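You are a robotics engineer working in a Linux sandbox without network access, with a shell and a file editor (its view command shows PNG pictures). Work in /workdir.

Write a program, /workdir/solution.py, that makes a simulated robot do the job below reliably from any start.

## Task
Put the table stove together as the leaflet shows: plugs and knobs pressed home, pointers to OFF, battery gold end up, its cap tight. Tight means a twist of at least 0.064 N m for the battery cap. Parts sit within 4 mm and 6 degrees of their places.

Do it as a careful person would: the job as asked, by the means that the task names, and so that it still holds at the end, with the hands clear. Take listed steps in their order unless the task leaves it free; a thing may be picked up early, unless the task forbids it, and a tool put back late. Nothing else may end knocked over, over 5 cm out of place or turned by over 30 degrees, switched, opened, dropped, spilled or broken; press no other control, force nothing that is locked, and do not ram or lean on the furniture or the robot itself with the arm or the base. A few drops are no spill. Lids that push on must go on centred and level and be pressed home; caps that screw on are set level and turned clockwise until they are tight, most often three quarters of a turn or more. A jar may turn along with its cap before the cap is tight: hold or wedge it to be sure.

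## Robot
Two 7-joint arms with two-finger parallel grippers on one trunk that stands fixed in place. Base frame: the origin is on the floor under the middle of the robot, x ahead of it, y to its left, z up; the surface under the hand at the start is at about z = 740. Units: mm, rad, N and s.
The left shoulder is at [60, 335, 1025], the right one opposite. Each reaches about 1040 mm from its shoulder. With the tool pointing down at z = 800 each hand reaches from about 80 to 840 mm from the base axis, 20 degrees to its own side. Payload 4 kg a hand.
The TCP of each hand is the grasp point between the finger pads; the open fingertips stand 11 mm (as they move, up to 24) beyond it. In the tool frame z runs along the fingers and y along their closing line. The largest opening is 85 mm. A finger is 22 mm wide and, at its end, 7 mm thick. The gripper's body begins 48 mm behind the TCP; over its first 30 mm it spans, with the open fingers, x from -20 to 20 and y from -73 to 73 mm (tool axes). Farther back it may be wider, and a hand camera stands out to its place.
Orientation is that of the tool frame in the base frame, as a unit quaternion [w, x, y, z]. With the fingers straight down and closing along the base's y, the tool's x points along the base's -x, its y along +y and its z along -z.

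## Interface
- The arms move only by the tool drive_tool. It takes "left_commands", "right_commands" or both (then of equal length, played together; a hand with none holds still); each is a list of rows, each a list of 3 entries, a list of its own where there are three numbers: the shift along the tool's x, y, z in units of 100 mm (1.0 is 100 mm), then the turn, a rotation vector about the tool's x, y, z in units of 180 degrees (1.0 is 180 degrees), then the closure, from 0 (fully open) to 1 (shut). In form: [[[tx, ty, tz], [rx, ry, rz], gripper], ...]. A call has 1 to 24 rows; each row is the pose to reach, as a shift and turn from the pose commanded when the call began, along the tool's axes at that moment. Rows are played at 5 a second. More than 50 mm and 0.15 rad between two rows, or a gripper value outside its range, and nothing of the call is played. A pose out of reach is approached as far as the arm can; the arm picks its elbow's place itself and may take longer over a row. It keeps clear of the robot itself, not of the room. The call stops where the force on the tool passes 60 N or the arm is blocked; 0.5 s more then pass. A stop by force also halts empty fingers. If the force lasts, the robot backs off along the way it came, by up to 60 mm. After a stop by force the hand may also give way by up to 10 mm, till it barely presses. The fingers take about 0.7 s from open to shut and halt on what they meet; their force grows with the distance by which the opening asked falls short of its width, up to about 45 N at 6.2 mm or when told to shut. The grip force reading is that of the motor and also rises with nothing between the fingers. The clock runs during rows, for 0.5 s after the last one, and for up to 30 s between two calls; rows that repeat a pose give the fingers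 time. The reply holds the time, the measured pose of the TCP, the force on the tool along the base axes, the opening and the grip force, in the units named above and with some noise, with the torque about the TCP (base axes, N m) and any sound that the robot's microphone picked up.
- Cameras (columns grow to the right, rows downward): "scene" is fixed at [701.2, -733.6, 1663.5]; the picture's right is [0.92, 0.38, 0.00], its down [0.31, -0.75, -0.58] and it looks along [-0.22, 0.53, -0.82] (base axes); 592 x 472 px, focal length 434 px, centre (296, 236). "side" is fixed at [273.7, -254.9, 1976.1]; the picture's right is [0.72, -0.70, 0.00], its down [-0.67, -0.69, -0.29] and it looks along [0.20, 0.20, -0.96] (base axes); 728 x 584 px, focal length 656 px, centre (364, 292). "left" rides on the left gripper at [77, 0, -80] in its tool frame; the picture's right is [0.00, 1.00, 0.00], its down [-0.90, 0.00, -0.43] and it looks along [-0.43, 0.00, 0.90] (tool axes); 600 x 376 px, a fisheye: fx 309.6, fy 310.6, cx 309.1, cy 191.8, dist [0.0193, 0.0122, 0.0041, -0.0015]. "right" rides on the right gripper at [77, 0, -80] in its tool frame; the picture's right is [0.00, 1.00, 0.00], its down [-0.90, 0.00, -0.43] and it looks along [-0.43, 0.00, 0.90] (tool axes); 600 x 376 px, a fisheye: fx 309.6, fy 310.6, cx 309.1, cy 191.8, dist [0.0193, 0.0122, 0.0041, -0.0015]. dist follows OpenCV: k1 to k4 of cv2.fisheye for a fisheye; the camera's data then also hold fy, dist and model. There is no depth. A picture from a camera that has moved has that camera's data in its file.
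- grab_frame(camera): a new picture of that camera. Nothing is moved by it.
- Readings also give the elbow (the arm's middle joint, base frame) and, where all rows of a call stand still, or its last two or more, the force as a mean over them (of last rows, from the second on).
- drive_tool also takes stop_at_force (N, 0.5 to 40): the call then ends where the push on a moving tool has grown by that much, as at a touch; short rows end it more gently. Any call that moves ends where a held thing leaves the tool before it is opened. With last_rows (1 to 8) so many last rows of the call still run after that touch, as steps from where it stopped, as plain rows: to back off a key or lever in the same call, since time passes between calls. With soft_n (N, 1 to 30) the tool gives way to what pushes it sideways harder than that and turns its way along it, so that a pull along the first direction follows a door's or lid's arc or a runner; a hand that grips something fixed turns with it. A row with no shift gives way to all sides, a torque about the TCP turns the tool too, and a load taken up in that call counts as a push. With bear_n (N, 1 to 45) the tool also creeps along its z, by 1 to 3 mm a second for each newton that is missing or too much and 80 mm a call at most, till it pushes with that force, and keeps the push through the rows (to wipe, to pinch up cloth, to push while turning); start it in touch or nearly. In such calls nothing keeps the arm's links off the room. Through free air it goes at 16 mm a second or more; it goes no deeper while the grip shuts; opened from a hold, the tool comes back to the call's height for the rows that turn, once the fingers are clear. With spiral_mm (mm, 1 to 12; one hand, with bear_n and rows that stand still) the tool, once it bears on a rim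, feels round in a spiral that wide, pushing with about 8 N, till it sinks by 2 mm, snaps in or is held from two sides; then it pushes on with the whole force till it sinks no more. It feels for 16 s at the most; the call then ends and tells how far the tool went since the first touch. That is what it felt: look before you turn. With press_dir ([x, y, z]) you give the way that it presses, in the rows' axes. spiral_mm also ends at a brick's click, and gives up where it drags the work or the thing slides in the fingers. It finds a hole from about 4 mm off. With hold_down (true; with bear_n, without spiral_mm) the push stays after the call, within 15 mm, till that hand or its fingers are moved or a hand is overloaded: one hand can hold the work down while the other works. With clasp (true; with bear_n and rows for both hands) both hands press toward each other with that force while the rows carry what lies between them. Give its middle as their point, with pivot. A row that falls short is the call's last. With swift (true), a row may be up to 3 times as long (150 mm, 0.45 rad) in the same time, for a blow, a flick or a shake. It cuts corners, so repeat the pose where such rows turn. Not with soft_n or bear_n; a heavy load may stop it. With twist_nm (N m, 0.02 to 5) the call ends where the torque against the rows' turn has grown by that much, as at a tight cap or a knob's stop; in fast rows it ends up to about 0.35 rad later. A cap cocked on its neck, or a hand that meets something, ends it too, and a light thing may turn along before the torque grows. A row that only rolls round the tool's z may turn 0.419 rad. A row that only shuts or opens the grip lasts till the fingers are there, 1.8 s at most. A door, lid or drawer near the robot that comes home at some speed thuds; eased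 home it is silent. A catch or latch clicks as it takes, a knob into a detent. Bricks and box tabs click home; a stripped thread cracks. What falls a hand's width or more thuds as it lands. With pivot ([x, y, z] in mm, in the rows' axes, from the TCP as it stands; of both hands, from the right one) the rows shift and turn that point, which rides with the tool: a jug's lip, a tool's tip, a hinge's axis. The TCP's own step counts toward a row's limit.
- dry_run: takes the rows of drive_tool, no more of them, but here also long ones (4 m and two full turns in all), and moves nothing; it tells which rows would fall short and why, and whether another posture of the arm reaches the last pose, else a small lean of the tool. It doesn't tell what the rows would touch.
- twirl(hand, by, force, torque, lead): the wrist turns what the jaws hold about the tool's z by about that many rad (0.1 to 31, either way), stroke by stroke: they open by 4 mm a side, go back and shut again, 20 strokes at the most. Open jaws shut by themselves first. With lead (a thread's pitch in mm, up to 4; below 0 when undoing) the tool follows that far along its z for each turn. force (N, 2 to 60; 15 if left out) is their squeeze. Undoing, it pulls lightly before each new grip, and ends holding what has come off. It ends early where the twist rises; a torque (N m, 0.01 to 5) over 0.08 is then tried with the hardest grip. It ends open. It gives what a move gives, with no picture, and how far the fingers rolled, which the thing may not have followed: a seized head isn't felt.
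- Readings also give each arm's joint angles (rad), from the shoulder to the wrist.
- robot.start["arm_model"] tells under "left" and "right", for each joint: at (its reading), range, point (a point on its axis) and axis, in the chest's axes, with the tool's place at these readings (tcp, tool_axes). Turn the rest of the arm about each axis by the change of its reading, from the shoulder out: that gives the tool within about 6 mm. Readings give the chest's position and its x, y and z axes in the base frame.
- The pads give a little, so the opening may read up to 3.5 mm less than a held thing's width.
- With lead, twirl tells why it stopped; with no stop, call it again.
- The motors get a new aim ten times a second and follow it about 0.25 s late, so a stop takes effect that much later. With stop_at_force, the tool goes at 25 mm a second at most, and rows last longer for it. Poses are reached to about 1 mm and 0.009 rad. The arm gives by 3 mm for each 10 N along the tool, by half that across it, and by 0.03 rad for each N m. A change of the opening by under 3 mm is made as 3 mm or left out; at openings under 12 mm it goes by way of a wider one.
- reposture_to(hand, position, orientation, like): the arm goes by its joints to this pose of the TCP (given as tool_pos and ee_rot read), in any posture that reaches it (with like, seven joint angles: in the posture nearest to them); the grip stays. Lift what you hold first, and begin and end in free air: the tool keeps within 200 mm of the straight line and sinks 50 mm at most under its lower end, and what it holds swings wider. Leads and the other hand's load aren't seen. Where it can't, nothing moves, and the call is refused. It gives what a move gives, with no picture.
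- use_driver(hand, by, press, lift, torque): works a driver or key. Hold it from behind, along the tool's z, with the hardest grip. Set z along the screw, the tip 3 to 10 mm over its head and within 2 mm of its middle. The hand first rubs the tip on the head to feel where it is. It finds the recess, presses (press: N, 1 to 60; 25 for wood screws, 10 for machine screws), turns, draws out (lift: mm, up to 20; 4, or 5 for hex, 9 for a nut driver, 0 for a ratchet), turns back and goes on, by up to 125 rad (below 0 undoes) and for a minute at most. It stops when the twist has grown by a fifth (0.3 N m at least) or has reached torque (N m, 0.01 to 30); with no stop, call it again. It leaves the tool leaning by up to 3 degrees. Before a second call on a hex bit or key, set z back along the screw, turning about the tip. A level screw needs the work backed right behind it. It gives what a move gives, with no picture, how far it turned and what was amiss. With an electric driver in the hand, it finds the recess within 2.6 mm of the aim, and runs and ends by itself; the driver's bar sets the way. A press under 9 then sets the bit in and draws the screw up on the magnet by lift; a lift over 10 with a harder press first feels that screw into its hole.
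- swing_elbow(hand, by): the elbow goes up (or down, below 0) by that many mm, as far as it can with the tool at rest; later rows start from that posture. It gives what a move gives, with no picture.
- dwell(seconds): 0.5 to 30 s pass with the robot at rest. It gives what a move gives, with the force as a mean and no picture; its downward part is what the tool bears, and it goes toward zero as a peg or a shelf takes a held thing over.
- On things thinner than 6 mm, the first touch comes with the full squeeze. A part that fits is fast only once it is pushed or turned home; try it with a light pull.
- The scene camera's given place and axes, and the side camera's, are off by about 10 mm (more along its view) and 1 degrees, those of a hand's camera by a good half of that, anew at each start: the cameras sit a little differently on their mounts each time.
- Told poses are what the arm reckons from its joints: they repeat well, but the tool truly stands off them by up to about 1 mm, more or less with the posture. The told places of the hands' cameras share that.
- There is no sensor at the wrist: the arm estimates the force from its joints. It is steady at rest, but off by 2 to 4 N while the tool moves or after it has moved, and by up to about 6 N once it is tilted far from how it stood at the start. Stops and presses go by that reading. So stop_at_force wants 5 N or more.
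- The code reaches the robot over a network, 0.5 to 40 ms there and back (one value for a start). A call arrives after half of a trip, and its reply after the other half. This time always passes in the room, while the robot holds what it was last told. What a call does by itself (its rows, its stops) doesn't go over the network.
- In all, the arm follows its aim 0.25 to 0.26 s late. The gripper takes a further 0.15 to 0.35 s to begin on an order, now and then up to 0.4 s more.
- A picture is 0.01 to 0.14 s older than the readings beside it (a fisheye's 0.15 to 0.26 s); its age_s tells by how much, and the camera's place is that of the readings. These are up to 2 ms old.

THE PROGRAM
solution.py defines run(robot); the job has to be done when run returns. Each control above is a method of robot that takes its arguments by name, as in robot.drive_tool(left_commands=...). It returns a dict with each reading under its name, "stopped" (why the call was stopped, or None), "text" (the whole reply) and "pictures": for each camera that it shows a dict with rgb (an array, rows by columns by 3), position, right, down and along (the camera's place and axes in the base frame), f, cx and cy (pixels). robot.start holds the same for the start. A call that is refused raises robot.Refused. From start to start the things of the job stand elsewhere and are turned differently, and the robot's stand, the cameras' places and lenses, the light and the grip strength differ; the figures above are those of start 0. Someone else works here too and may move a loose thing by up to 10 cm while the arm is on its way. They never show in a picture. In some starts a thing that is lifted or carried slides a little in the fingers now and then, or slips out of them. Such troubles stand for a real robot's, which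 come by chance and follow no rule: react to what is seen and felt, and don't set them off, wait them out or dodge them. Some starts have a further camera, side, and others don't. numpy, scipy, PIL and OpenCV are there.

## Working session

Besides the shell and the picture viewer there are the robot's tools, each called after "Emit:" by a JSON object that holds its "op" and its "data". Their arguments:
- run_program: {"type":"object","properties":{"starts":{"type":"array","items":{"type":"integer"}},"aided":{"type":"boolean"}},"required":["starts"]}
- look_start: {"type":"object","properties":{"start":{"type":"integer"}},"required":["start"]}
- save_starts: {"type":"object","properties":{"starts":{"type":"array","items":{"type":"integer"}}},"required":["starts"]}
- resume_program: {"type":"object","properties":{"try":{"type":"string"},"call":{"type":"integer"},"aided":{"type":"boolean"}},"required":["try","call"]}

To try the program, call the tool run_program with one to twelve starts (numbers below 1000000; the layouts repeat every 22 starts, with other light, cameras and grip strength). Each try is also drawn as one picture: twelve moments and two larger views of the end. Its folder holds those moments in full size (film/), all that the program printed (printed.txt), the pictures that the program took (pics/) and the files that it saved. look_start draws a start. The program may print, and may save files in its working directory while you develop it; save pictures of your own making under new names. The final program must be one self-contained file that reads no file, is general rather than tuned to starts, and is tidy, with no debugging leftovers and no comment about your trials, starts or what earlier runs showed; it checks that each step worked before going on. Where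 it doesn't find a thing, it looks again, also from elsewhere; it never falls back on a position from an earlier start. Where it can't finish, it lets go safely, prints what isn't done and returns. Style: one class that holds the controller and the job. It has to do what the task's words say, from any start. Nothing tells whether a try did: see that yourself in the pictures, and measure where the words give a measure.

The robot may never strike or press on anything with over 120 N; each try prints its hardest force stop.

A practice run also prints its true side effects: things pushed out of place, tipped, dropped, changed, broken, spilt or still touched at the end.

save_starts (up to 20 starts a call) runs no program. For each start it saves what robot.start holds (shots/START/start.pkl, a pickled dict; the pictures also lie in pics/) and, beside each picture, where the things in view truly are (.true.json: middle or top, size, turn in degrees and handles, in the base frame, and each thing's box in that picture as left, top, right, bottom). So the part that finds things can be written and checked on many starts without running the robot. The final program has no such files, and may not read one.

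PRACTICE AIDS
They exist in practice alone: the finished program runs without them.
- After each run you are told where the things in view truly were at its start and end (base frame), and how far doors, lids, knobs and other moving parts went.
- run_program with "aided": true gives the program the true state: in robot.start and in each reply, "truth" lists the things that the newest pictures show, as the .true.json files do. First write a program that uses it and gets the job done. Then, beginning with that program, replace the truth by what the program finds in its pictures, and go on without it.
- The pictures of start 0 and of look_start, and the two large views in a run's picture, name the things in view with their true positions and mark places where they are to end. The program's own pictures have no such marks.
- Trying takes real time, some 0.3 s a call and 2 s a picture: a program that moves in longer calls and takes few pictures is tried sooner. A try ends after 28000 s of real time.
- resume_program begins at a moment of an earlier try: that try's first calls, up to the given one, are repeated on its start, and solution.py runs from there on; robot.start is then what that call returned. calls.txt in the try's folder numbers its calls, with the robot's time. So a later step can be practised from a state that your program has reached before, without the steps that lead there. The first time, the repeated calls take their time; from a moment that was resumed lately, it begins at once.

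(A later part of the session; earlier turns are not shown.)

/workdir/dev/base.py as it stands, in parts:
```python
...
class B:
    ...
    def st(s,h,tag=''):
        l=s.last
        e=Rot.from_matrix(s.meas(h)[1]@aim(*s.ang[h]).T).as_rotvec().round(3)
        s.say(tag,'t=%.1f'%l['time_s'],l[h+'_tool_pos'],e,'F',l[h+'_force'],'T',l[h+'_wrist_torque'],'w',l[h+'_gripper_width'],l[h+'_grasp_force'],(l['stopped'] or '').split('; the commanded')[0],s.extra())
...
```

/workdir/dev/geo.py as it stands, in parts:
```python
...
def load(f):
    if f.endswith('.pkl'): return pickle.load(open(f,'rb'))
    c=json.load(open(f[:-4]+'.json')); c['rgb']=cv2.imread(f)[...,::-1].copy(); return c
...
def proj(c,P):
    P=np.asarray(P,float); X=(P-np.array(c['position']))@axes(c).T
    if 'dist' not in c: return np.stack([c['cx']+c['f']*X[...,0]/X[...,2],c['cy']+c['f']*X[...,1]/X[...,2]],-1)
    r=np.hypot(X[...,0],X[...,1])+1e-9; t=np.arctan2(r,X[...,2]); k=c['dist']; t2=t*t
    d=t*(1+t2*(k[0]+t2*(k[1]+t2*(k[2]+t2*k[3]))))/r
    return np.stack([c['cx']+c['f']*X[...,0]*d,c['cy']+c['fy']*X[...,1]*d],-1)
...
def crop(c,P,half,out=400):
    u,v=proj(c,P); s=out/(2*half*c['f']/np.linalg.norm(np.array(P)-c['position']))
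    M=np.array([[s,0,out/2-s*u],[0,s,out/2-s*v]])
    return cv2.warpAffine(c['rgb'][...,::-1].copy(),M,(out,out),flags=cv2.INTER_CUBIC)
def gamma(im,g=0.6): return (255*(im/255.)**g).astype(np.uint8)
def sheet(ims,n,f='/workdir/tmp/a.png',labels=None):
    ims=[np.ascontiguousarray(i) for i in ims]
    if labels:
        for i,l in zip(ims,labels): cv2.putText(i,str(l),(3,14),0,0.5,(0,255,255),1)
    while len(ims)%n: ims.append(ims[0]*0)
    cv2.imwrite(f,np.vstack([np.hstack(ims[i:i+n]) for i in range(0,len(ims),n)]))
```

View /workdir/tmp/a.png

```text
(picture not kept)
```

```bash
cd /workdir/dev; python -c "
from geo import *
import glob
ims=[];L=[]
for nm in ['burner-throat','chrome-knob-ring','spark-plug','drip-tray','ignition-battery','simmer-cap']:
  for s in (5,6,10,17,25,38):
    f=sorted(glob.glob(f'../runs/016_start{s}/h_*{nm}*'))[0]; c=load(f); h=f.split('/')[-1].split('_')[1]
    p=np.array(c['read'][h+'_tool_pos'])
    t=min([t for t in c['truth'] if t['name']==nm.replace('-',' ')],key=lambda t:np.linalg.norm(p[:2]-t['centre'][:2]))
    ims.append(crop(c,t['centre'],max(45,t['size'][0]*.7),270)); L.append(s)
sheet(ims,6,labels=L)
"; cut -c1-200 ../runs/016_start5/log.txt | head -8; cat ../runs/016_start*/log.txt | grep -i -E "stop|heard|block|short" | cut -c1-300 | head
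```

```text
survey t=7.1 [380.5, 479.7, 1039.9] [0.002 0.004 0.   ] F [-0.3, -1.1, 0.7] T [0.04, -0.01, -0.21] w 85.2 0.1  
survey t=9.7 [660.0, 479.6, 1030.8] [-0.004 -0.004  0.001] F [0.1, -0.7, 0.4] T [-0.3, 0.12, -0.24] w 85.2 0.0  
survey t=12.7 [699.3, 129.8, 1020.7] [-0.001  0.003  0.001] F [-1.1, 0.0, 0.8] T [-0.1, -0.24, -0.03] w 85.2 0.1  
survey t=16.0 [519.9, 110.0, 999.9] [ 0.    -0.003 -0.007] F [0.4, -0.6, 0.1] T [0.0, 0.1, -0.19] w 85.2 0.1  
survey t=21.2 [369.4, 150.1, 1040.0] [ 0.005 -0.001 -0.001] F [-0.1, -1.1, -0.1] T [0.09, 0.0, -0.2] w 85.2 0.0  
survey t=24.1 [560.2, 109.9, 990.0] [-0.002  0.002  0.002] F [-0.6, 0.0, 0.8] T [-0.36, 0.08, -0.1] w 85.2 0.0  
burner throat t=30.1 [711.5, 57.0, 850.4] [0.001 0.002 0.002] F [0.0, -0.3, 1.9] T [-0.24, 0.21, -0.11] w 56.4 0.0  
big burner head t=34.2 [680.2, 179.1, 850.3] [-0.002  0.002 -0.003] F [-0.5, -0.1, 1.7] T [-0.07, -0.1, -0.16] w 85.2 0.0  
```

View /workdir/tmp/a.png

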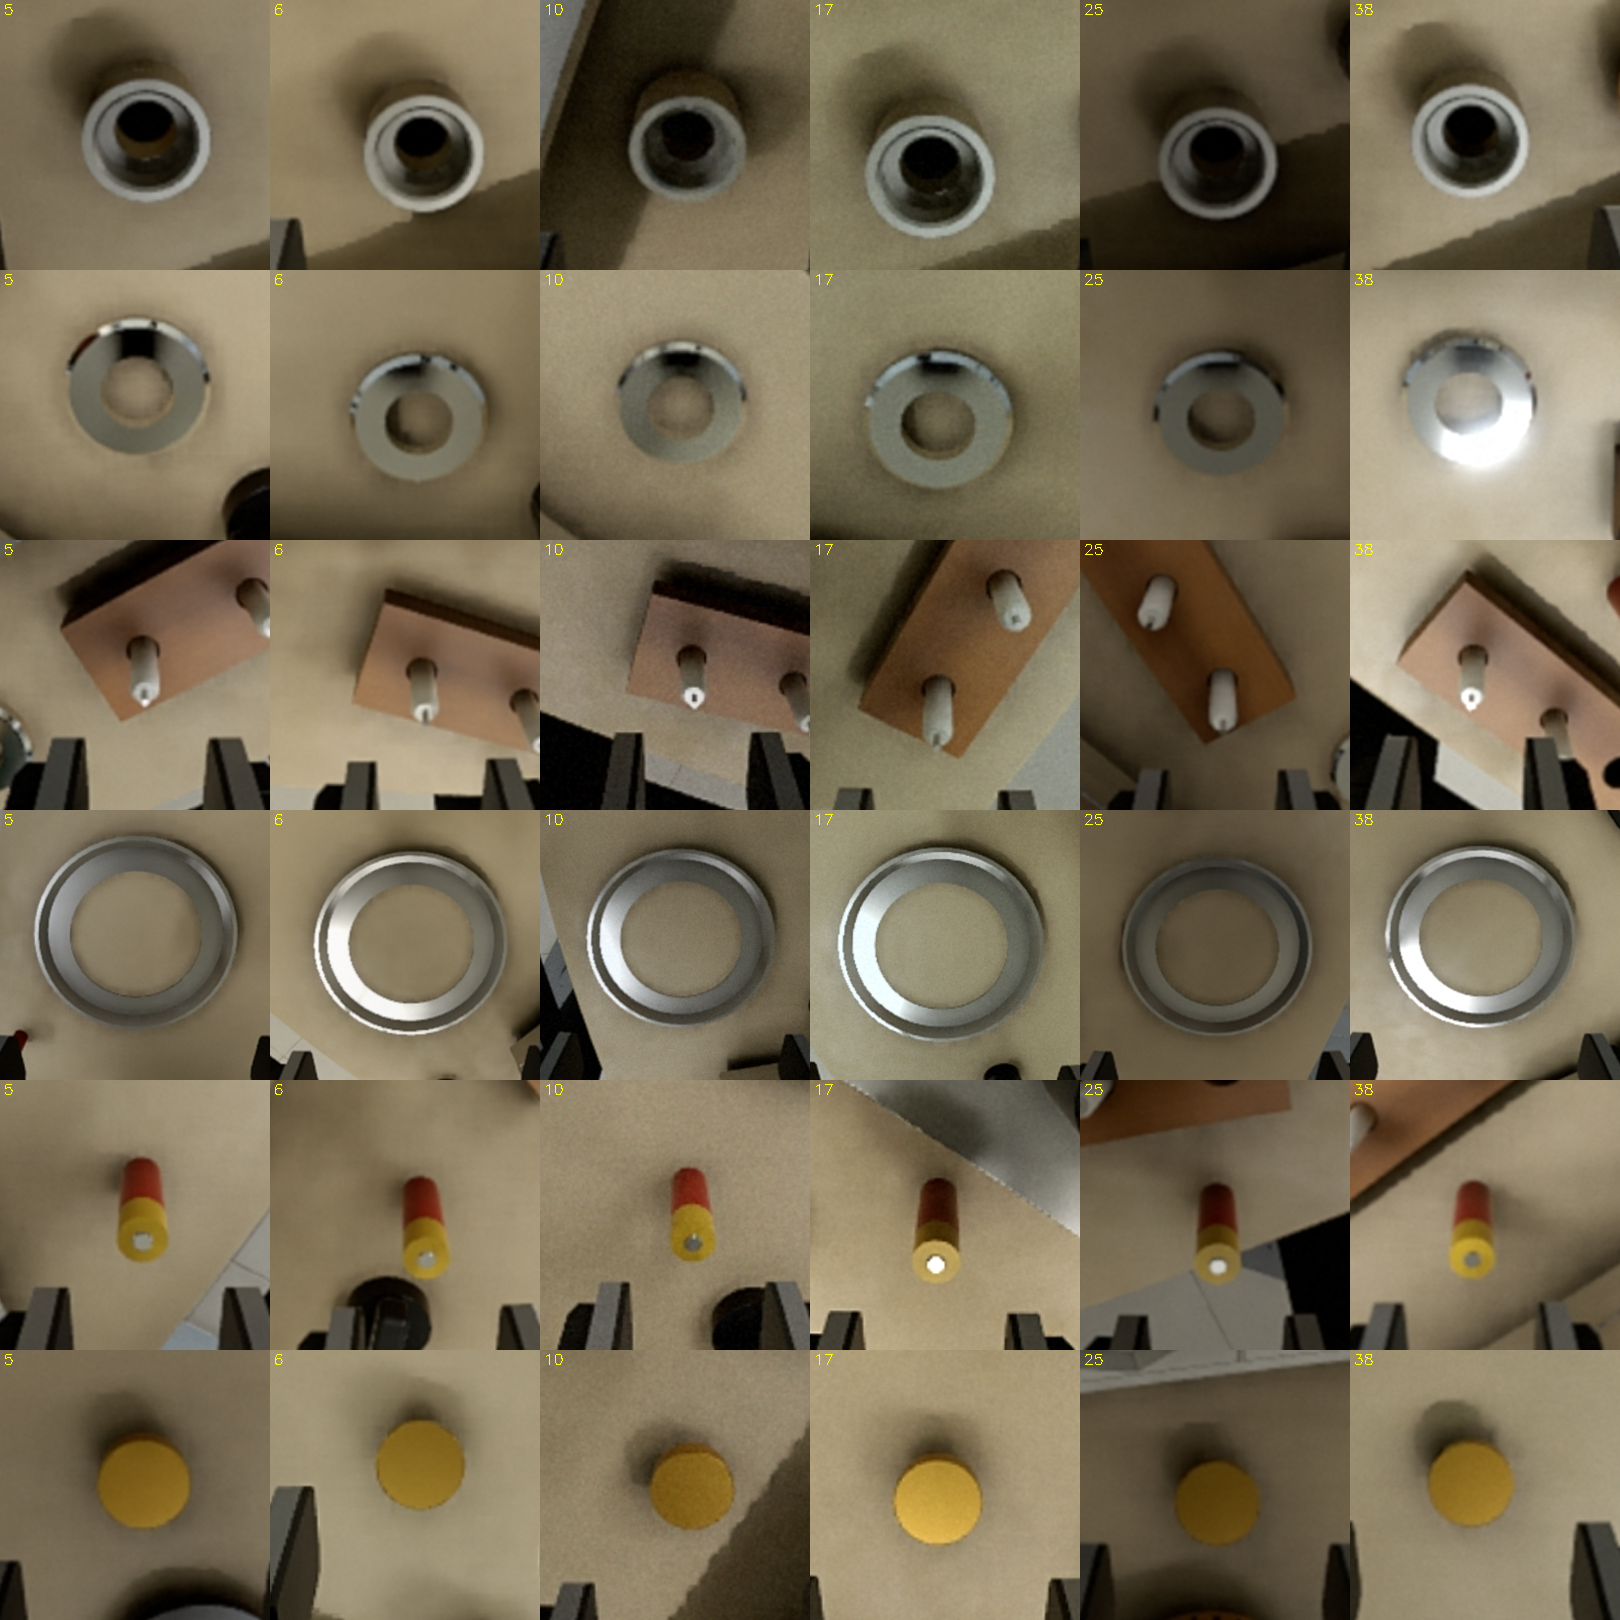

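```bash
mkdir -p /workdir/src && cd /workdir/src && cat > a_head.py <<'EOF'
"""Puts the table stove together as its leaflet shows.

The hand cameras survey the table and are calibrated on the fingers and the stove. Each part is found by
fitting its outline, looked at again before it is taken and above its seat, set down by feel, and checked.
Lengths are in mm, angles in rad, forces in N.
"""
from types import SimpleNamespace as Record

import cv2
import numpy as np
from scipy.spatial.transform import Rotation

TABLE = 740.0
TOP = TABLE + 62.0                      # the stove's top
UP = np.array([0.0, 0.0, 1.0])
SIDE = {"left": 1, "right": -1}
SHOULDER = {hand: np.array([60.0, 330.0 * side, 1025.0]) for hand, side in SIDE.items()}

# How the inside of an outline differs from its outside, as weights of lightness, warmth and redness.
DARK, LIGHT, WARM = (-1.0, 0.0, 0.0), (1.0, 0.0, 0.0), (0.0, 1.0, 0.0)
GREY, PALE, RED, ANY = (0.0, -3.0, 0.0), (0.8, -2.0, 0.0), (0.0, 0.5, 2.0), (0.0, 0.0, 0.0)

EOF
cat > b_geo.py <<'EOF'

# ---------------------------------------------------------------- geometry

def wrap(angle, period=2 * np.pi):
    return (angle + period / 2) % period - period / 2


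def heading(vector):
    return np.arctan2(vector[1], vector[0])


def level(angle):
    """The level unit vector(s) of that heading."""
    return np.stack([np.cos(angle), np.sin(angle), np.zeros_like(angle)], -1)


def about_z(angle):
    c, s = np.cos(angle), np.sin(angle)
    return np.array([[c, -s, 0], [s, c, 0], [0, 0, 1]])


def placed(points, pose):
    """Points of a thing's own frame, when it stands at pose (x, y, z of its foot, yaw)."""
    return np.asarray(points, float) @ about_z(pose[3]).T + pose[:3]


def tool_axes(turn):
    """Tool axes for (heading of the camera's side, lean toward that side, lean across it)."""
    down = about_z(turn[0]) * [1, -1, -1]
    return down @ Rotation.from_rotvec([turn[2], turn[1], 0]).as_matrix()


def fingertip(opening):
    """How far the fingertips stand beyond the TCP."""
    return np.sqrt(56.0 ** 2 - (opening / 2 - 6.5) ** 2) - 31.8


def solve(residuals, x, scale):
    """One Gauss-Newton step that gives little weight to residuals beyond scale."""
    r = residuals(x)
    jac = np.stack([(residuals(x + 1e-3 * e) - r) / 1e-3 for e in np.eye(len(x))], 1)
    step = np.zeros(len(x))
    for _ in range(8):
        weighted = jac.T / (1 + ((r + jac @ step) / scale) ** 2)
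        step = -np.linalg.solve(weighted @ jac + 1e-2 * np.eye(len(x)), weighted @ r)
    return x + step


# ---------------------------------------------------------------- cameras

def make_view(picture, hand, tcp, tool, opening):
    """A hand camera's picture with its geometry, its tones and the part that the fingers leave free."""
    rgb = np.log(cv2.GaussianBlur(picture["rgb"].astype(np.float32), (0, 0), 0.7) + 16)
    red, green, blue = cv2.split(rgb)
    view = Record(hand=hand, tcp=tcp, tool=tool, opening=opening,
                  tones=cv2.merge([(red + green + blue) / 3, red - blue, red - green]),
                  focal=np.array([picture["f"], picture["fy"]]), centre=np.array([picture["cx"], picture["cy"]]),
                  dist=np.r_[np.array(picture["dist"])[::-1], 1.0], told_place=np.array(picture["position"], float),
                  told_axes=np.array([picture["right"], picture["down"], picture["along"]], float))
    return mask_fingers(mounted(view, np.zeros(6)), margin=9)


def mounted(view, mount, offset=0.0):
    """The view with its camera shifted (mm) and turned (0.01 rad) on its mount."""
    axes = Rotation.from_rotvec(mount[3:] / 100).as_matrix() @ view.told_axes
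    return Record(**{**vars(view), "axes": axes, "place": view.told_place + mount[:3] @ view.told_axes + offset})


def project(view, points):
    local = (points - view.place) @ view.axes.T
    radius = np.hypot(local[..., 0], local[..., 1]) + 1e-9
    angle = np.minimum(np.arctan2(radius, local[..., 2]), 1.5)
    return view.centre + view.focal * local[..., :2] * (angle * np.polyval(view.dist, angle ** 2) / radius)[..., None]


def sample(image, pixels):
    """Values of an image at a 2-D array of pixels; 0 outside it."""
    return cv2.remap(image, pixels.astype(np.float32), None, cv2.INTER_LINEAR)


def masked(view, solids):
    """The view without the pixels that these convex solids (arrays of corners) cover."""
    free = view.free.copy()
    for corners in solids:
        cv2.fillConvexPoly(free, cv2.convexHull(project(view, corners).astype(np.int32)), 0)
    return Record(**{**vars(view), "free": free})


def box_points(xs, ys, zs):
    return np.stack(np.meshgrid(xs, ys, zs), -1).reshape(-1, 3).astype(float)


def mask_fingers(view, margin=2.0):
    view.free = np.zeros(view.tones.shape[:2], np.float32)
    view.free[3:-3, 3:-3] = 1
    inner, tip = view.opening / 2 - margin, fingertip(view.opening) + margin
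    finger = box_points([-11 - margin, 11 + margin], [inner, inner + 8 + 2 * margin], [tip - 45, tip])
    links = box_points([-20 - margin, 20 + margin], [inner - 8, inner + 45], [-70, tip - 36])
    return masked(view, [solid * [1, side, 1] @ view.tool.T + view.tcp
                         for solid in (finger, links) for side in (1, -1)])


# ---------------------------------------------------------------- outlines
# An outline is an array of rows: point, tangent and tone. Seen from above, its inside is on the tangent's left.

def edges(points, tangents, tone):
    return np.hstack(np.broadcast_arrays(points, tangents, np.array([tone])))


def line(start, end, tone, count=6):
    start, span = np.array(start, float), np.subtract(end, start)
    return edges(start + (np.arange(count)[:, None] + 0.5) / count * span, span / np.linalg.norm(span), tone)


def rectangle(x0, x1, y0, y1, z, tone, pitch=5.0):
    corners = np.array([[x0, y0, z], [x1, y0, z], [x1, y1, z], [x0, y1, z]])
    return np.vstack([line(a, b, tone, int(np.ceil(np.linalg.norm(b - a) / pitch)))
                      for a, b in zip(corners, np.roll(corners, -1, 0))])


def circle(radius, z, tone, count=None):
    """A level circle; with a negative radius it is a hole, and the tone lies round it."""
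    angles = np.linspace(0, 2 * np.pi, count or int(20 + abs(radius) / 2), endpoint=False)
    return edges(abs(radius) * level(angles) + z * UP, np.sign(radius) * level(angles + np.pi / 2), tone)


def facing(rim, eye):
    """For each point of a circle, whether an upright wall there faces the eye."""
    return ((eye - rim[:, :3]) * np.cross(rim[:, 3:6], UP)).sum(1) > 0


def drum(radius, z0, z1, tone, eye):
    """The silhouette of an upright cylinder."""
    foot, top = circle(radius, z0, tone), circle(radius, z1, tone)
    pieces = [foot[facing(foot, eye)], top[~facing(top, eye)]]
    away = np.hypot(eye[0], eye[1])
    count = int((z1 - z0) * away / np.linalg.norm(eye) / 2.5)
    if away > radius and count:
        half = np.arccos(radius / away)
        a, b = radius * level(heading(eye) + half), radius * level(heading(eye) - half)
        pieces += [line(a + z0 * UP, a + z1 * UP, tone, count), line(b + z1 * UP, b + z0 * UP, tone, count)]
    return np.vstack(pieces)


def moved(outline, pose):
    return np.hstack([placed(outline[:, :3], pose), outline[:, 3:6] @ about_z(pose[3]).T, outline[:, 6:]])


def seen_from(view, pose):
    """The camera's place in the frame of a thing at that pose."""
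    return (view.place - pose[:3]) @ about_z(pose[3])


def match(view, outline, reach):
    """Looks across each outline point, reach pixels each way, for an edge of its tone."""
    pixels = project(view, outline[:, :3])
    along = project(view, outline[:, :3] + 0.1 * outline[:, 3:6]) - pixels
    inward = along[:, ::-1] * [1, -1] / (np.linalg.norm(along, axis=1, keepdims=True) + 1e-9)
    steps = np.arange(-reach - 1.5, reach + 1.6, 0.5)
    across = pixels[:, None] + inward[:, None] * steps[:, None]
    tones = sample(view.tones, across)
    change = tones[:, 4:] - tones[:, :-4]
    tone = outline[:, None, 6:]
    rise = np.where(tone.any(2), (change * tone).sum(2), np.linalg.norm(change * [1.5, 2.0, 0.0], axis=2))
    middle, steps = rise[:, 1:-1], steps[3:-3]
    peaks = np.clip(middle, 0, None) * (middle >= rise[:, :-2]) * (middle >= rise[:, 2:])
    rows, best = np.arange(len(pixels)), np.argmax(peaks * np.exp(-0.5 * (steps / reach) ** 2), 1)
    before, at, after = rise[rows, best], rise[rows, best + 1], rise[rows, best + 2]
    offset = steps[best] + 0.25 * np.clip((before - after) / (before - 2 * at + after - 1e-6), -1, 1)
    visible = sample(view.free, across).min(1) > 0.99
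    return Record(pixels=pixels + inward * offset[:, None], inward=inward, offset=offset, visible=visible,
                  weight=visible * np.clip((peaks[rows, best] - 0.04) / 0.12, 0, 1))


def misfit(view, points, found):
    return found.weight * ((project(view, points) - found.pixels) * found.inward).sum(1)
EOF
cd /workdir/dev && cat > T.py <<'EOF'
import sys,glob,pickle,json,os,time
src=''.join(open(f).read() for f in sorted(glob.glob('/workdir/src/[a-z]_*.py')))
open('/workdir/dev/sol.py','w').write(src)
from sol import *
import sol
from geo import sheet,gamma
def lv(f,h=None):
    c=pickle.load(open(f,'rb')); h=h or ('right' if 'right' in f.split('/')[-1] else 'left'); r=c['read']; q=r[h+'_ee_rot']
    v=make_view(c,h,np.array(r[h+'_tool_pos']),Rotation.from_quat([*q[1:],q[0]]).as_matrix(),r[h+'_gripper_width'])
    v.rgb=c['rgb']; v.truth=c.get('truth'); v.name=f.split('/')[-1][:-4]; return v
def survey(s): return [lv(f) for f in sorted(glob.glob(f'/workdir/runs/016_start{s}/s_*.pkl'))]
def show(v,P,C,half,out=300,g=.75,col=None):
    u=project(v,np.array(C,float)); s=out/(2*half*v.focal[0]/np.linalg.norm(np.array(C)-v.place))
    im=gamma(cv2.warpAffine(v.rgb[...,::-1].copy(),np.array([[s,0,out/2-s*u[0]],[0,s,out/2-s*u[1]]]),(out,out),flags=cv2.INTER_CUBIC),g)
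    if P is not None:
      for i,q in enumerate((project(v,P[:,:3])-u)*s+out/2):
        if abs(q).max()<2000: cv2.circle(im,(int(q[0]*16),int(q[1]*16)),16,(0,255,0) if col is None or col[i] else (0,0,255),-1,cv2.LINE_AA,4)
    return im
S6=(5,6,10,17,25,38)
EOF
cat > t1.py <<'EOF'
from T import *
ims=[]
for s in S6[:4]:
    V=survey(s); st=V[0].truth[0]['centre']
    X,Y=np.meshgrid(np.arange(180,960,2.),np.arange(-680,680,2.),indexing='ij'); G=np.stack([X,Y,X*0+750],-1)
    acc=0;W=0
    for v in V:
        uv=project(v,G); t=sample(v.tones,uv); f=sample(v.free,uv)>.99
        d=G-v.place; w=f*(-d[...,2]/np.linalg.norm(d,axis=2))**16
        m=(w>.01)&((abs(X-st[0])>170)|(abs(Y-st[1])>290))&(X>st[0]-260)&(X<st[0]+320)
        ref=np.median(t[m],0)
        if s==5: print(v.name,m.sum(),ref.round(2))
        acc=acc+(t-ref)*w[...,None]; W=W+w
    M=acc/(W[...,None]+1e-9)
    f=lambda x:cv2.applyColorMap(np.clip(128+x,0,255).astype(np.uint8),cv2.COLORMAP_TURBO)[::-1,::-1]
    ims+=[f(100*M[...,0]),f(300*M[...,1]),f(400*M[...,2])]
sheet(ims,3)
EOF
python t1.py
```

```text
s_left0 37401 [4.92 0.3  0.09]
s_left1 35679 [4.91 0.3  0.09]
s_left2 17877 [4.94 0.28 0.08]
s_left3 19140 [4.88 0.32 0.1 ]
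s_left4 17411 [4.81 0.29 0.09]
s_left5 12449 [4.83 0.33 0.1 ]
s_right0 42622 [5.04 0.35 0.13]
s_right1 39969 [5.01 0.35 0.12]
s_right2 19098 [4.98 0.38 0.13]
s_right3 24462 [4.95 0.38 0.14]
s_right4 20221 [5.07 0.34 0.13]
s_right5 15353 [4.98 0.37 0.13]
```

View /workdir/tmp/a.png

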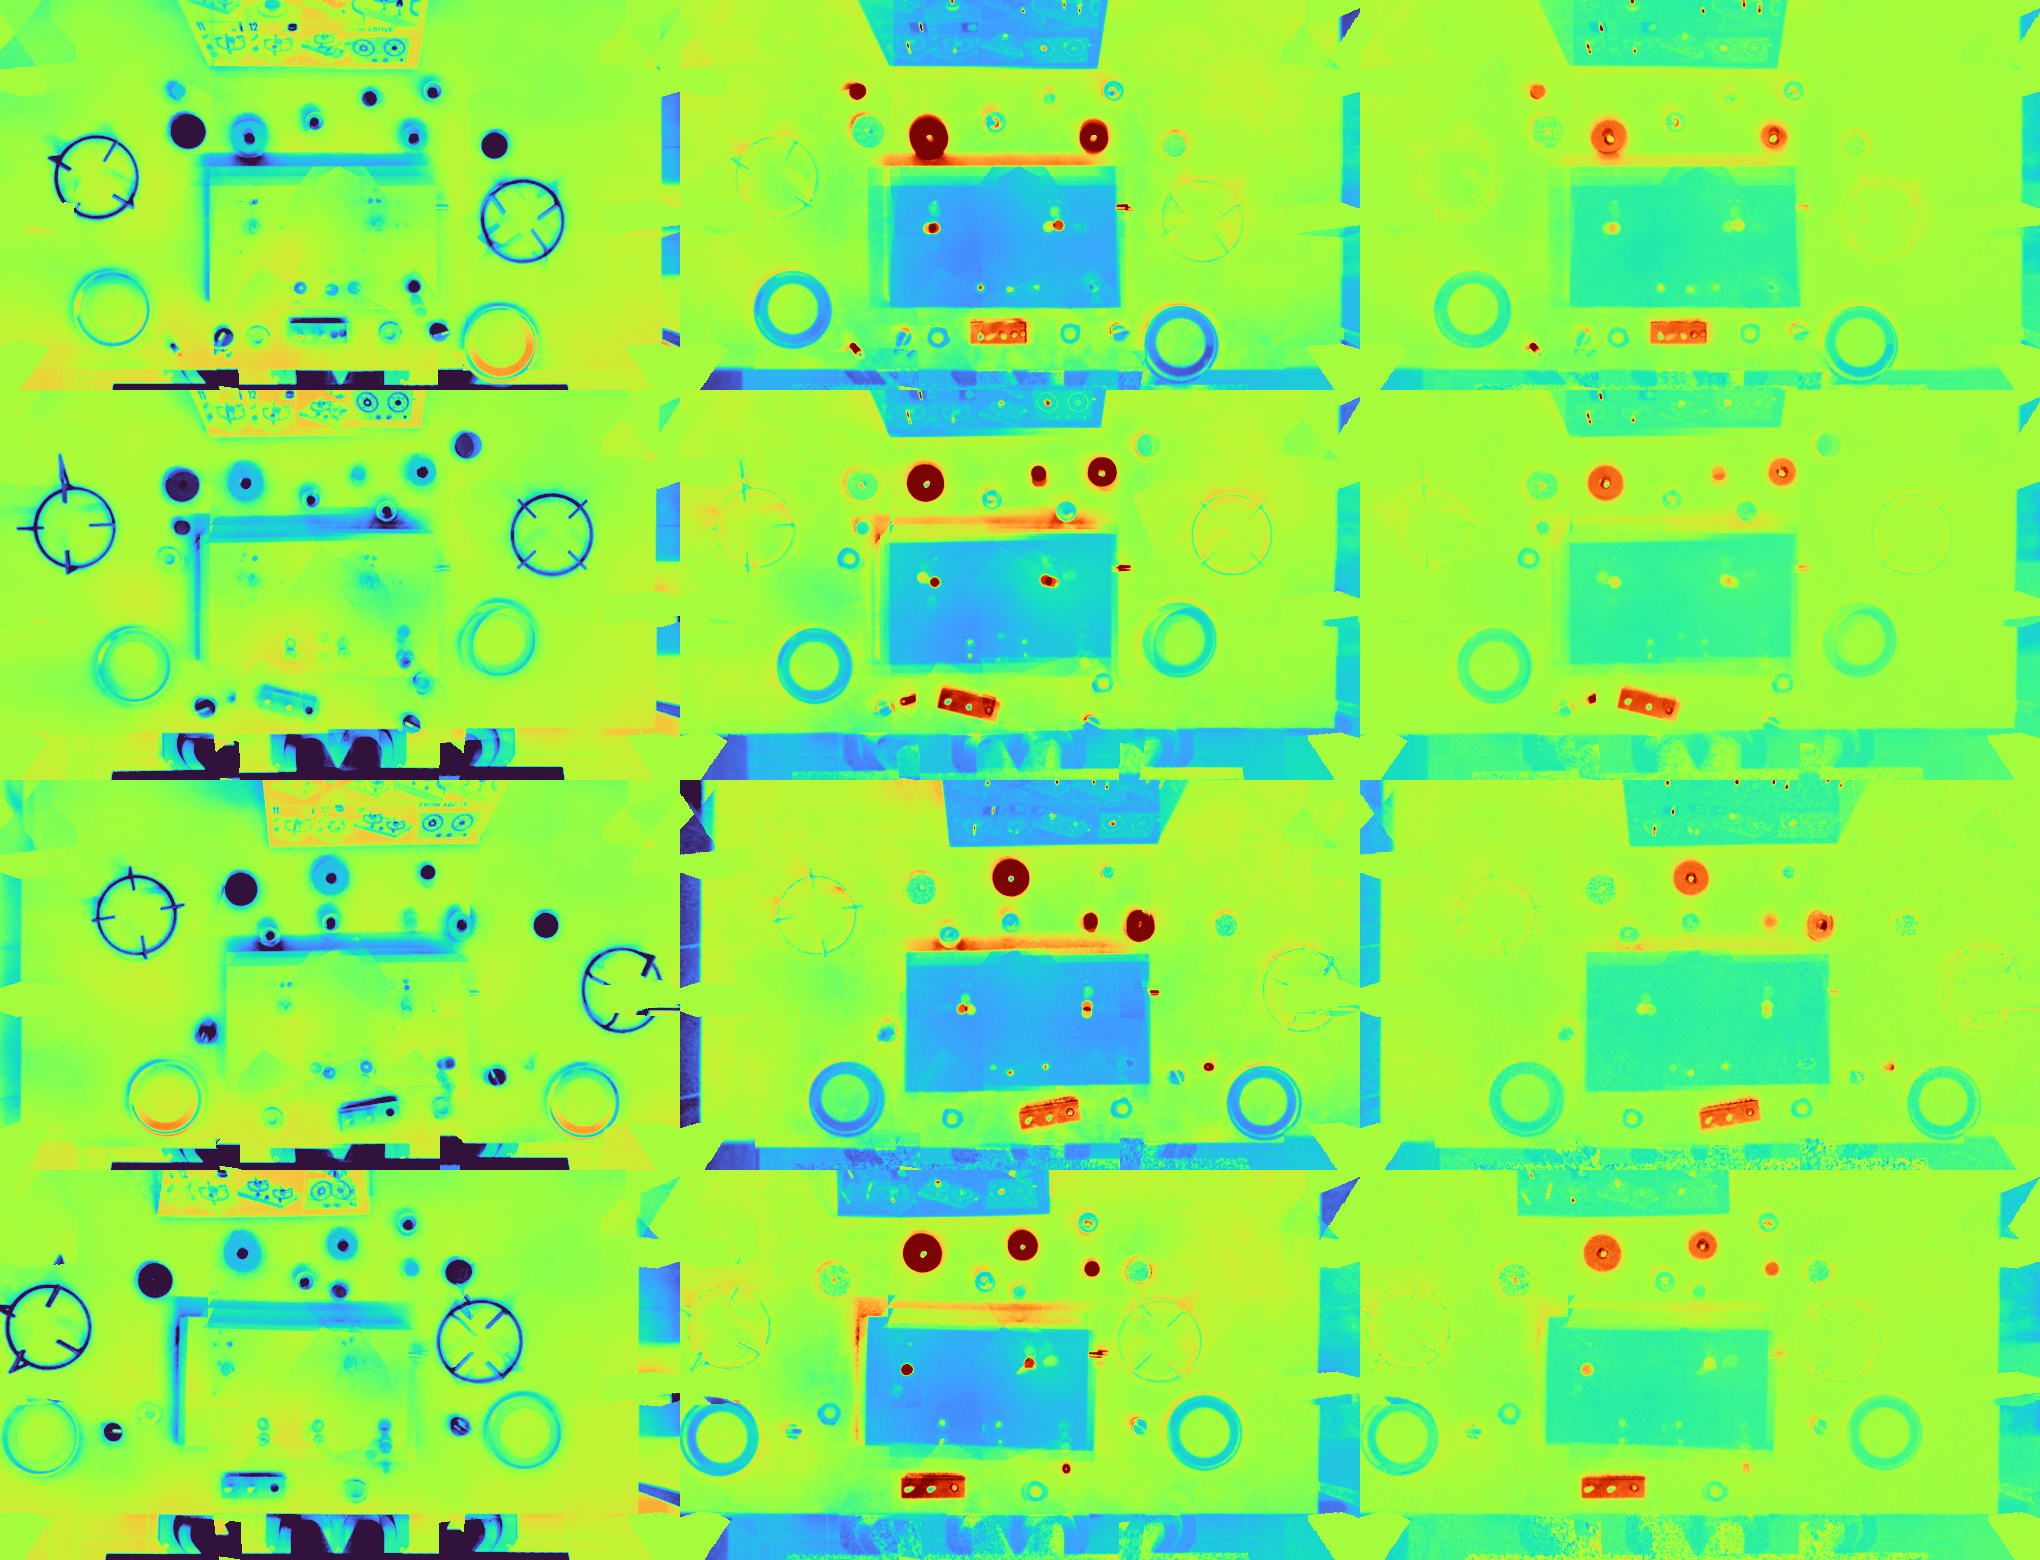

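```bash
cd /workdir/dev && cat > t2.py <<'EOF'
from T import *
G0=dict(jx=30,jy=120,jr=9,jh=15,sx=-98,sy=45,sr=10.8,sh=6,tx=-95,ty=-180,tr=11,th=36,hx=72,hy=120,hr=4.6,e0=-130,e1=130,e2=-230,e3=230,ez=0,ft=0,fx=-11,fw=0,Z=0)
FIX=dict(jx=1,jy=1,Z=1)
K=[k for k in G0 if k not in FIX]
def feats(g,eye):
    L=[]
    for x,y,r,h,t,x0,y0,r0,h0 in [(g['jx'],s*g['jy'],g['jr'],g['jh'],WARM,30,s*120,9,15) for s in(1,-1)]+[(g['sx'],s*g['sy'],g['sr'],g['sh'],DARK,-98,s*45,10.8,6) for s in(1,-1)]+[(g['tx'],g['ty'],g['tr'],g['th'],DARK,-95,-180,11,36)]+[(g['hx'],s*g['hy'],g['hr'],0,DARK,72,s*120,4.6,1e-3) for s in(1,-1)]:
        o=drum(r0,0,h0,t,eye-[x0,y0,0]); o[:,:3]=o[:,:3]*[r/r0,r/r0,h/h0]+[x,y,0]; L.append(o)
    o=rectangle(-130,130,-230,230,0,GREY,15); o[:,0]=g['e0']+(o[:,0]+130)/260*(g['e1']-g['e0']); o[:,1]=g['e2']+(o[:,1]+230)/460*(g['e3']-g['e2']); o[:,2]=g['ez']
    return np.vstack(L+[o])
def fing(g,v):
    t=fingertip(v.opening)+g['ft']; L=[]
    for s in(1,-1):
        y=s*(v.opening/2+g['fw']); o=np.vstack([line([9,y,t],[-9,y,t],DARK,8),line([g['fx'],y,t-2],[g['fx'],y,t-30],DARK,10)]); o[:,3:6]*=s; L.append(o)
    o=np.vstack(L); o[:,:3]=o[:,:3]@v.tool.T+v.tcp; o[:,3:6]=o[:,3:6]@v.tool.T; return o
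def run(s,usef):
    V=survey(s); st=V[0].truth[0]; nv=len(V)
    x=np.r_[np.zeros(12),st['centre'][0],st['centre'][1]+12.5,np.radians(st['yaw']+90)*100,np.zeros(3*nv)]
    cam=lambda x,i:mounted(V[i],x[:6] if V[i].hand=='left' else x[6:12],x[15+3*i:][:3])
    pose=lambda x:np.array([x[12],x[13],TOP,x[14]/100])
    for it,w in enumerate([12,6,3,6,3,2,2]):
        obs=[]
        for i in range(nv):
            v=cam(x,i); o=feats(G0,seen_from(v,pose(x))); m=match(v,moved(o,pose(x)),min(w,3) if it>2 else w)
            v.free=np.ones_like(v.free); f=fing(G0,v); mf=match(v,f,w); mf.weight*=(it>2)*usef
            obs.append((o,m,f,mf))
        def res(x):
            R=[x[15:]*1.5,x[:12]*np.tile([.1,.1,.1,.5,.5,.5],2)]
            for i,(o,m,f,mf) in enumerate(obs):
                v=cam(x,i); R+=[misfit(v,placed(o[:,:3],pose(x)),m),misfit(v,f[:,:3]+x[15+3*i:][:3],mf)]
            return np.concatenate(R)
        x=solve(res,x,w/3)
    return V,x,cam,pose,obs
if __name__=='__main__':
  for s in S6:
    for usef in (0,1):
        t=time.time(); V,x,cam,pose,obs=run(s,usef); print(s,usef,x[:12].round(1),(x[12:14]-V[0].truth[0]['centre'][:2]).round(1),x[15:].reshape(-1,3).std(0).round(2),round(time.time()-t,1))
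    def res(y):
        g={**G0,**dict(zip(K,y))}; R=[]
        for i,(o,m,f,mf) in enumerate(obs):
            v=cam(x,i); o=feats(g,EY[i]); R+=[misfit(v,placed(o[:,:3],pose(x)),M[i])]
        return np.concatenate(R)
    EY=[seen_from(cam(x,i),pose(x)) for i in range(12)]; M=[match(cam(x,i),moved(feats(G0,EY[i]),pose(x)),2) for i in range(12)]
    y=solve(res,np.array([G0[k] for k in K],float),.6); print({k:round(float(a-G0[k]),1) for k,a in zip(K,y)})
EOF
python t2.py
```

```text
5 0 [-1.7  4.6 12.  -0.5 -0.3  0.6  2.9  0.2  5.   0.1 -0.2 -0.1] [ 0.2 12. ] [0.45 0.63 0.22] 0.6
5 1 [-3.   4.4 12.  -0.4 -0.3  0.2  2.4 -0.4  5.9  0.2 -0.2 -0.4] [ 0.6 12.5] [0.64 0.75 0.44] 0.7
{'jr': -0.7, 'jh': -0.8, 'sx': -0.0, 'sy': -0.0, 'sr': -0.6, 'sh': -1.4, 'tx': 0.4, 'ty': 0.1, 'tr': -0.8, 'th': -0.6, 'hx': -0.1, 'hy': -0.2, 'hr': -0.4, 'e0': -0.3, 'e1': 0.2, 'e2': 0.2, 'e3': 0.0, 'ez': -0.0, 'ft': 0.0, 'fx': 0.0, 'fw': 0.0}
6 0 [-5.8 -1.7 -0.4  0.  -0.8 -1.5 -3.2  7.   2.6  0.6  1.3  0.9] [-0.5 12.6] [0.38 1.05 0.37] 0.8
6 1 [-6.7 -1.7  0.  -0.  -0.8 -1.6 -3.4  6.3  3.1  0.7  1.3  0.8] [-0.1 12.7] [0.56 1.01 0.5 ] 0.7
{'jr': -0.8, 'jh': -0.5, 'sx': -0.0, 'sy': 0.0, 'sr': -0.4, 'sh': -1.2, 'tx': 0.1, 'ty': 0.0, 'tr': -0.5, 'th': -1.1, 'hx': 0.0, 'hy': -0.2, 'hr': -0.2, 'e0': -0.1, 'e1': 0.1, 'e2': 0.1, 'e3': -0.1, 'ez': -0.0, 'ft': 0.0, 'fx': 0.0, 'fw': 0.0}
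10 0 [-0.5  1.2 -7.4  0.3  1.1  0.2 -4.3  4.1 -6.8 -0.6  0.3 -0.5] [ 0.7 11.9] [0.51 0.46 0.56] 0.7
10 1 [-0.2  0.8 -6.6  0.3  1.1  0.4 -5.1  3.5 -6.1 -0.6  0.3 -0.2] [ 0.6 12. ] [0.78 0.29 0.62] 0.6
{'jr': -0.8, 'jh': -0.7, 'sx': 0.0, 'sy': 0.2, 'sr': -0.5, 'sh': -2.5, 'tx': 0.2, 'ty': 0.1, 'tr': -0.9, 'th': -1.3, 'hx': -0.1, 'hy': -0.0, 'hr': -0.3, 'e0': -0.2, 'e1': 0.2, 'e2': 0.1, 'e3': -0.1, 'ez': -0.1, 'ft': 0.0, 'fx': 0.0, 'fw': 0.0}
17 0 [ 1.6 -4.3 13.2 -1.1 -0.4  1.3  3.4 -4.1  2.9  0.5  0.3  0.7] [-0.1 14.6] [0.11 1.34 0.58] 0.7
17 1 [ 1.  -5.9 13.6 -1.2 -0.4  1.1  2.8 -3.6  3.5  0.4  0.3  0.5] [ 0.2 12.4] [0.78 1.32 0.72] 0.7
{'jr': -0.8, 'jh': -0.6, 'sx': 0.1, 'sy': -0.1, 'sr': -0.5, 'sh': -0.5, 'tx': 0.2, 'ty': -0.0, 'tr': -0.6, 'th': 0.3, 'hx': 0.1, 'hy': -0.0, 'hr': -0.2, 'e0': -0.1, 'e1': 0.1, 'e2': 0.0, 'e3': 0.0, 'ez': -0.1, 'ft': 0.0, 'fx': 0.0, 'fw': 0.0}
25 0 [-0.6 -4.5 -3.9  0.   0.7  0.1  1.5 -0.3 -6.1  0.7  0.  -1.2] [ 0.5 12.9] [0.48 0.82 0.93] 1.0
25 1 [-0.3 -6.3 -4.5  0.2  0.8  0.   1.6  0.1 -6.1  0.6  0.  -1.3] [ 0.8 12.7] [0.78 0.73 0.74] 0.7
{'jr': -0.9, 'jh': -1.1, 'sx': 0.1, 'sy': -0.0, 'sr': -0.6, 'sh': -1.7, 'tx': 0.2, 'ty': 0.2, 'tr': -0.9, 'th': -1.5, 'hx': -0.1, 'hy': -0.0, 'hr': -0.7, 'e0': -0.1, 'e1': 0.3, 'e2': 0.1, 'e3': 0.0, 'ez': -0.0, 'ft': 0.0, 'fx': 0.0, 'fw': 0.0}
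38 0 [ 4.9  3.6 -3.7 -0.7  0.  -0.3  4.6 -1.  -6.9 -1.  -0.2 -0.8] [ 0.6 13.2] [0.48 0.37 0.39] 0.6
38 1 [ 4.1  1.5 -4.  -0.5 -0.1  0.2  3.8 -1.1 -5.8 -1.  -0.3 -0.4] [ 0.2 12.8] [1.14 0.63 0.56] 0.6
{'jr': -0.9, 'jh': -1.7, 'sx': 0.1, 'sy': 0.2, 'sr': -0.7, 'sh': -1.7, 'tx': 0.4, 'ty': -0.2, 'tr': -1.5, 'th': -1.2, 'hx': -0.2, 'hy': -0.1, 'hr': -0.3, 'e0': -0.0, 'e1': 0.3, 'e2': 0.1, 'e3': -0.1, 'ez': -0.2, 'ft': 0.0, 'fx': 0.0, 'fw': 0.0}
```

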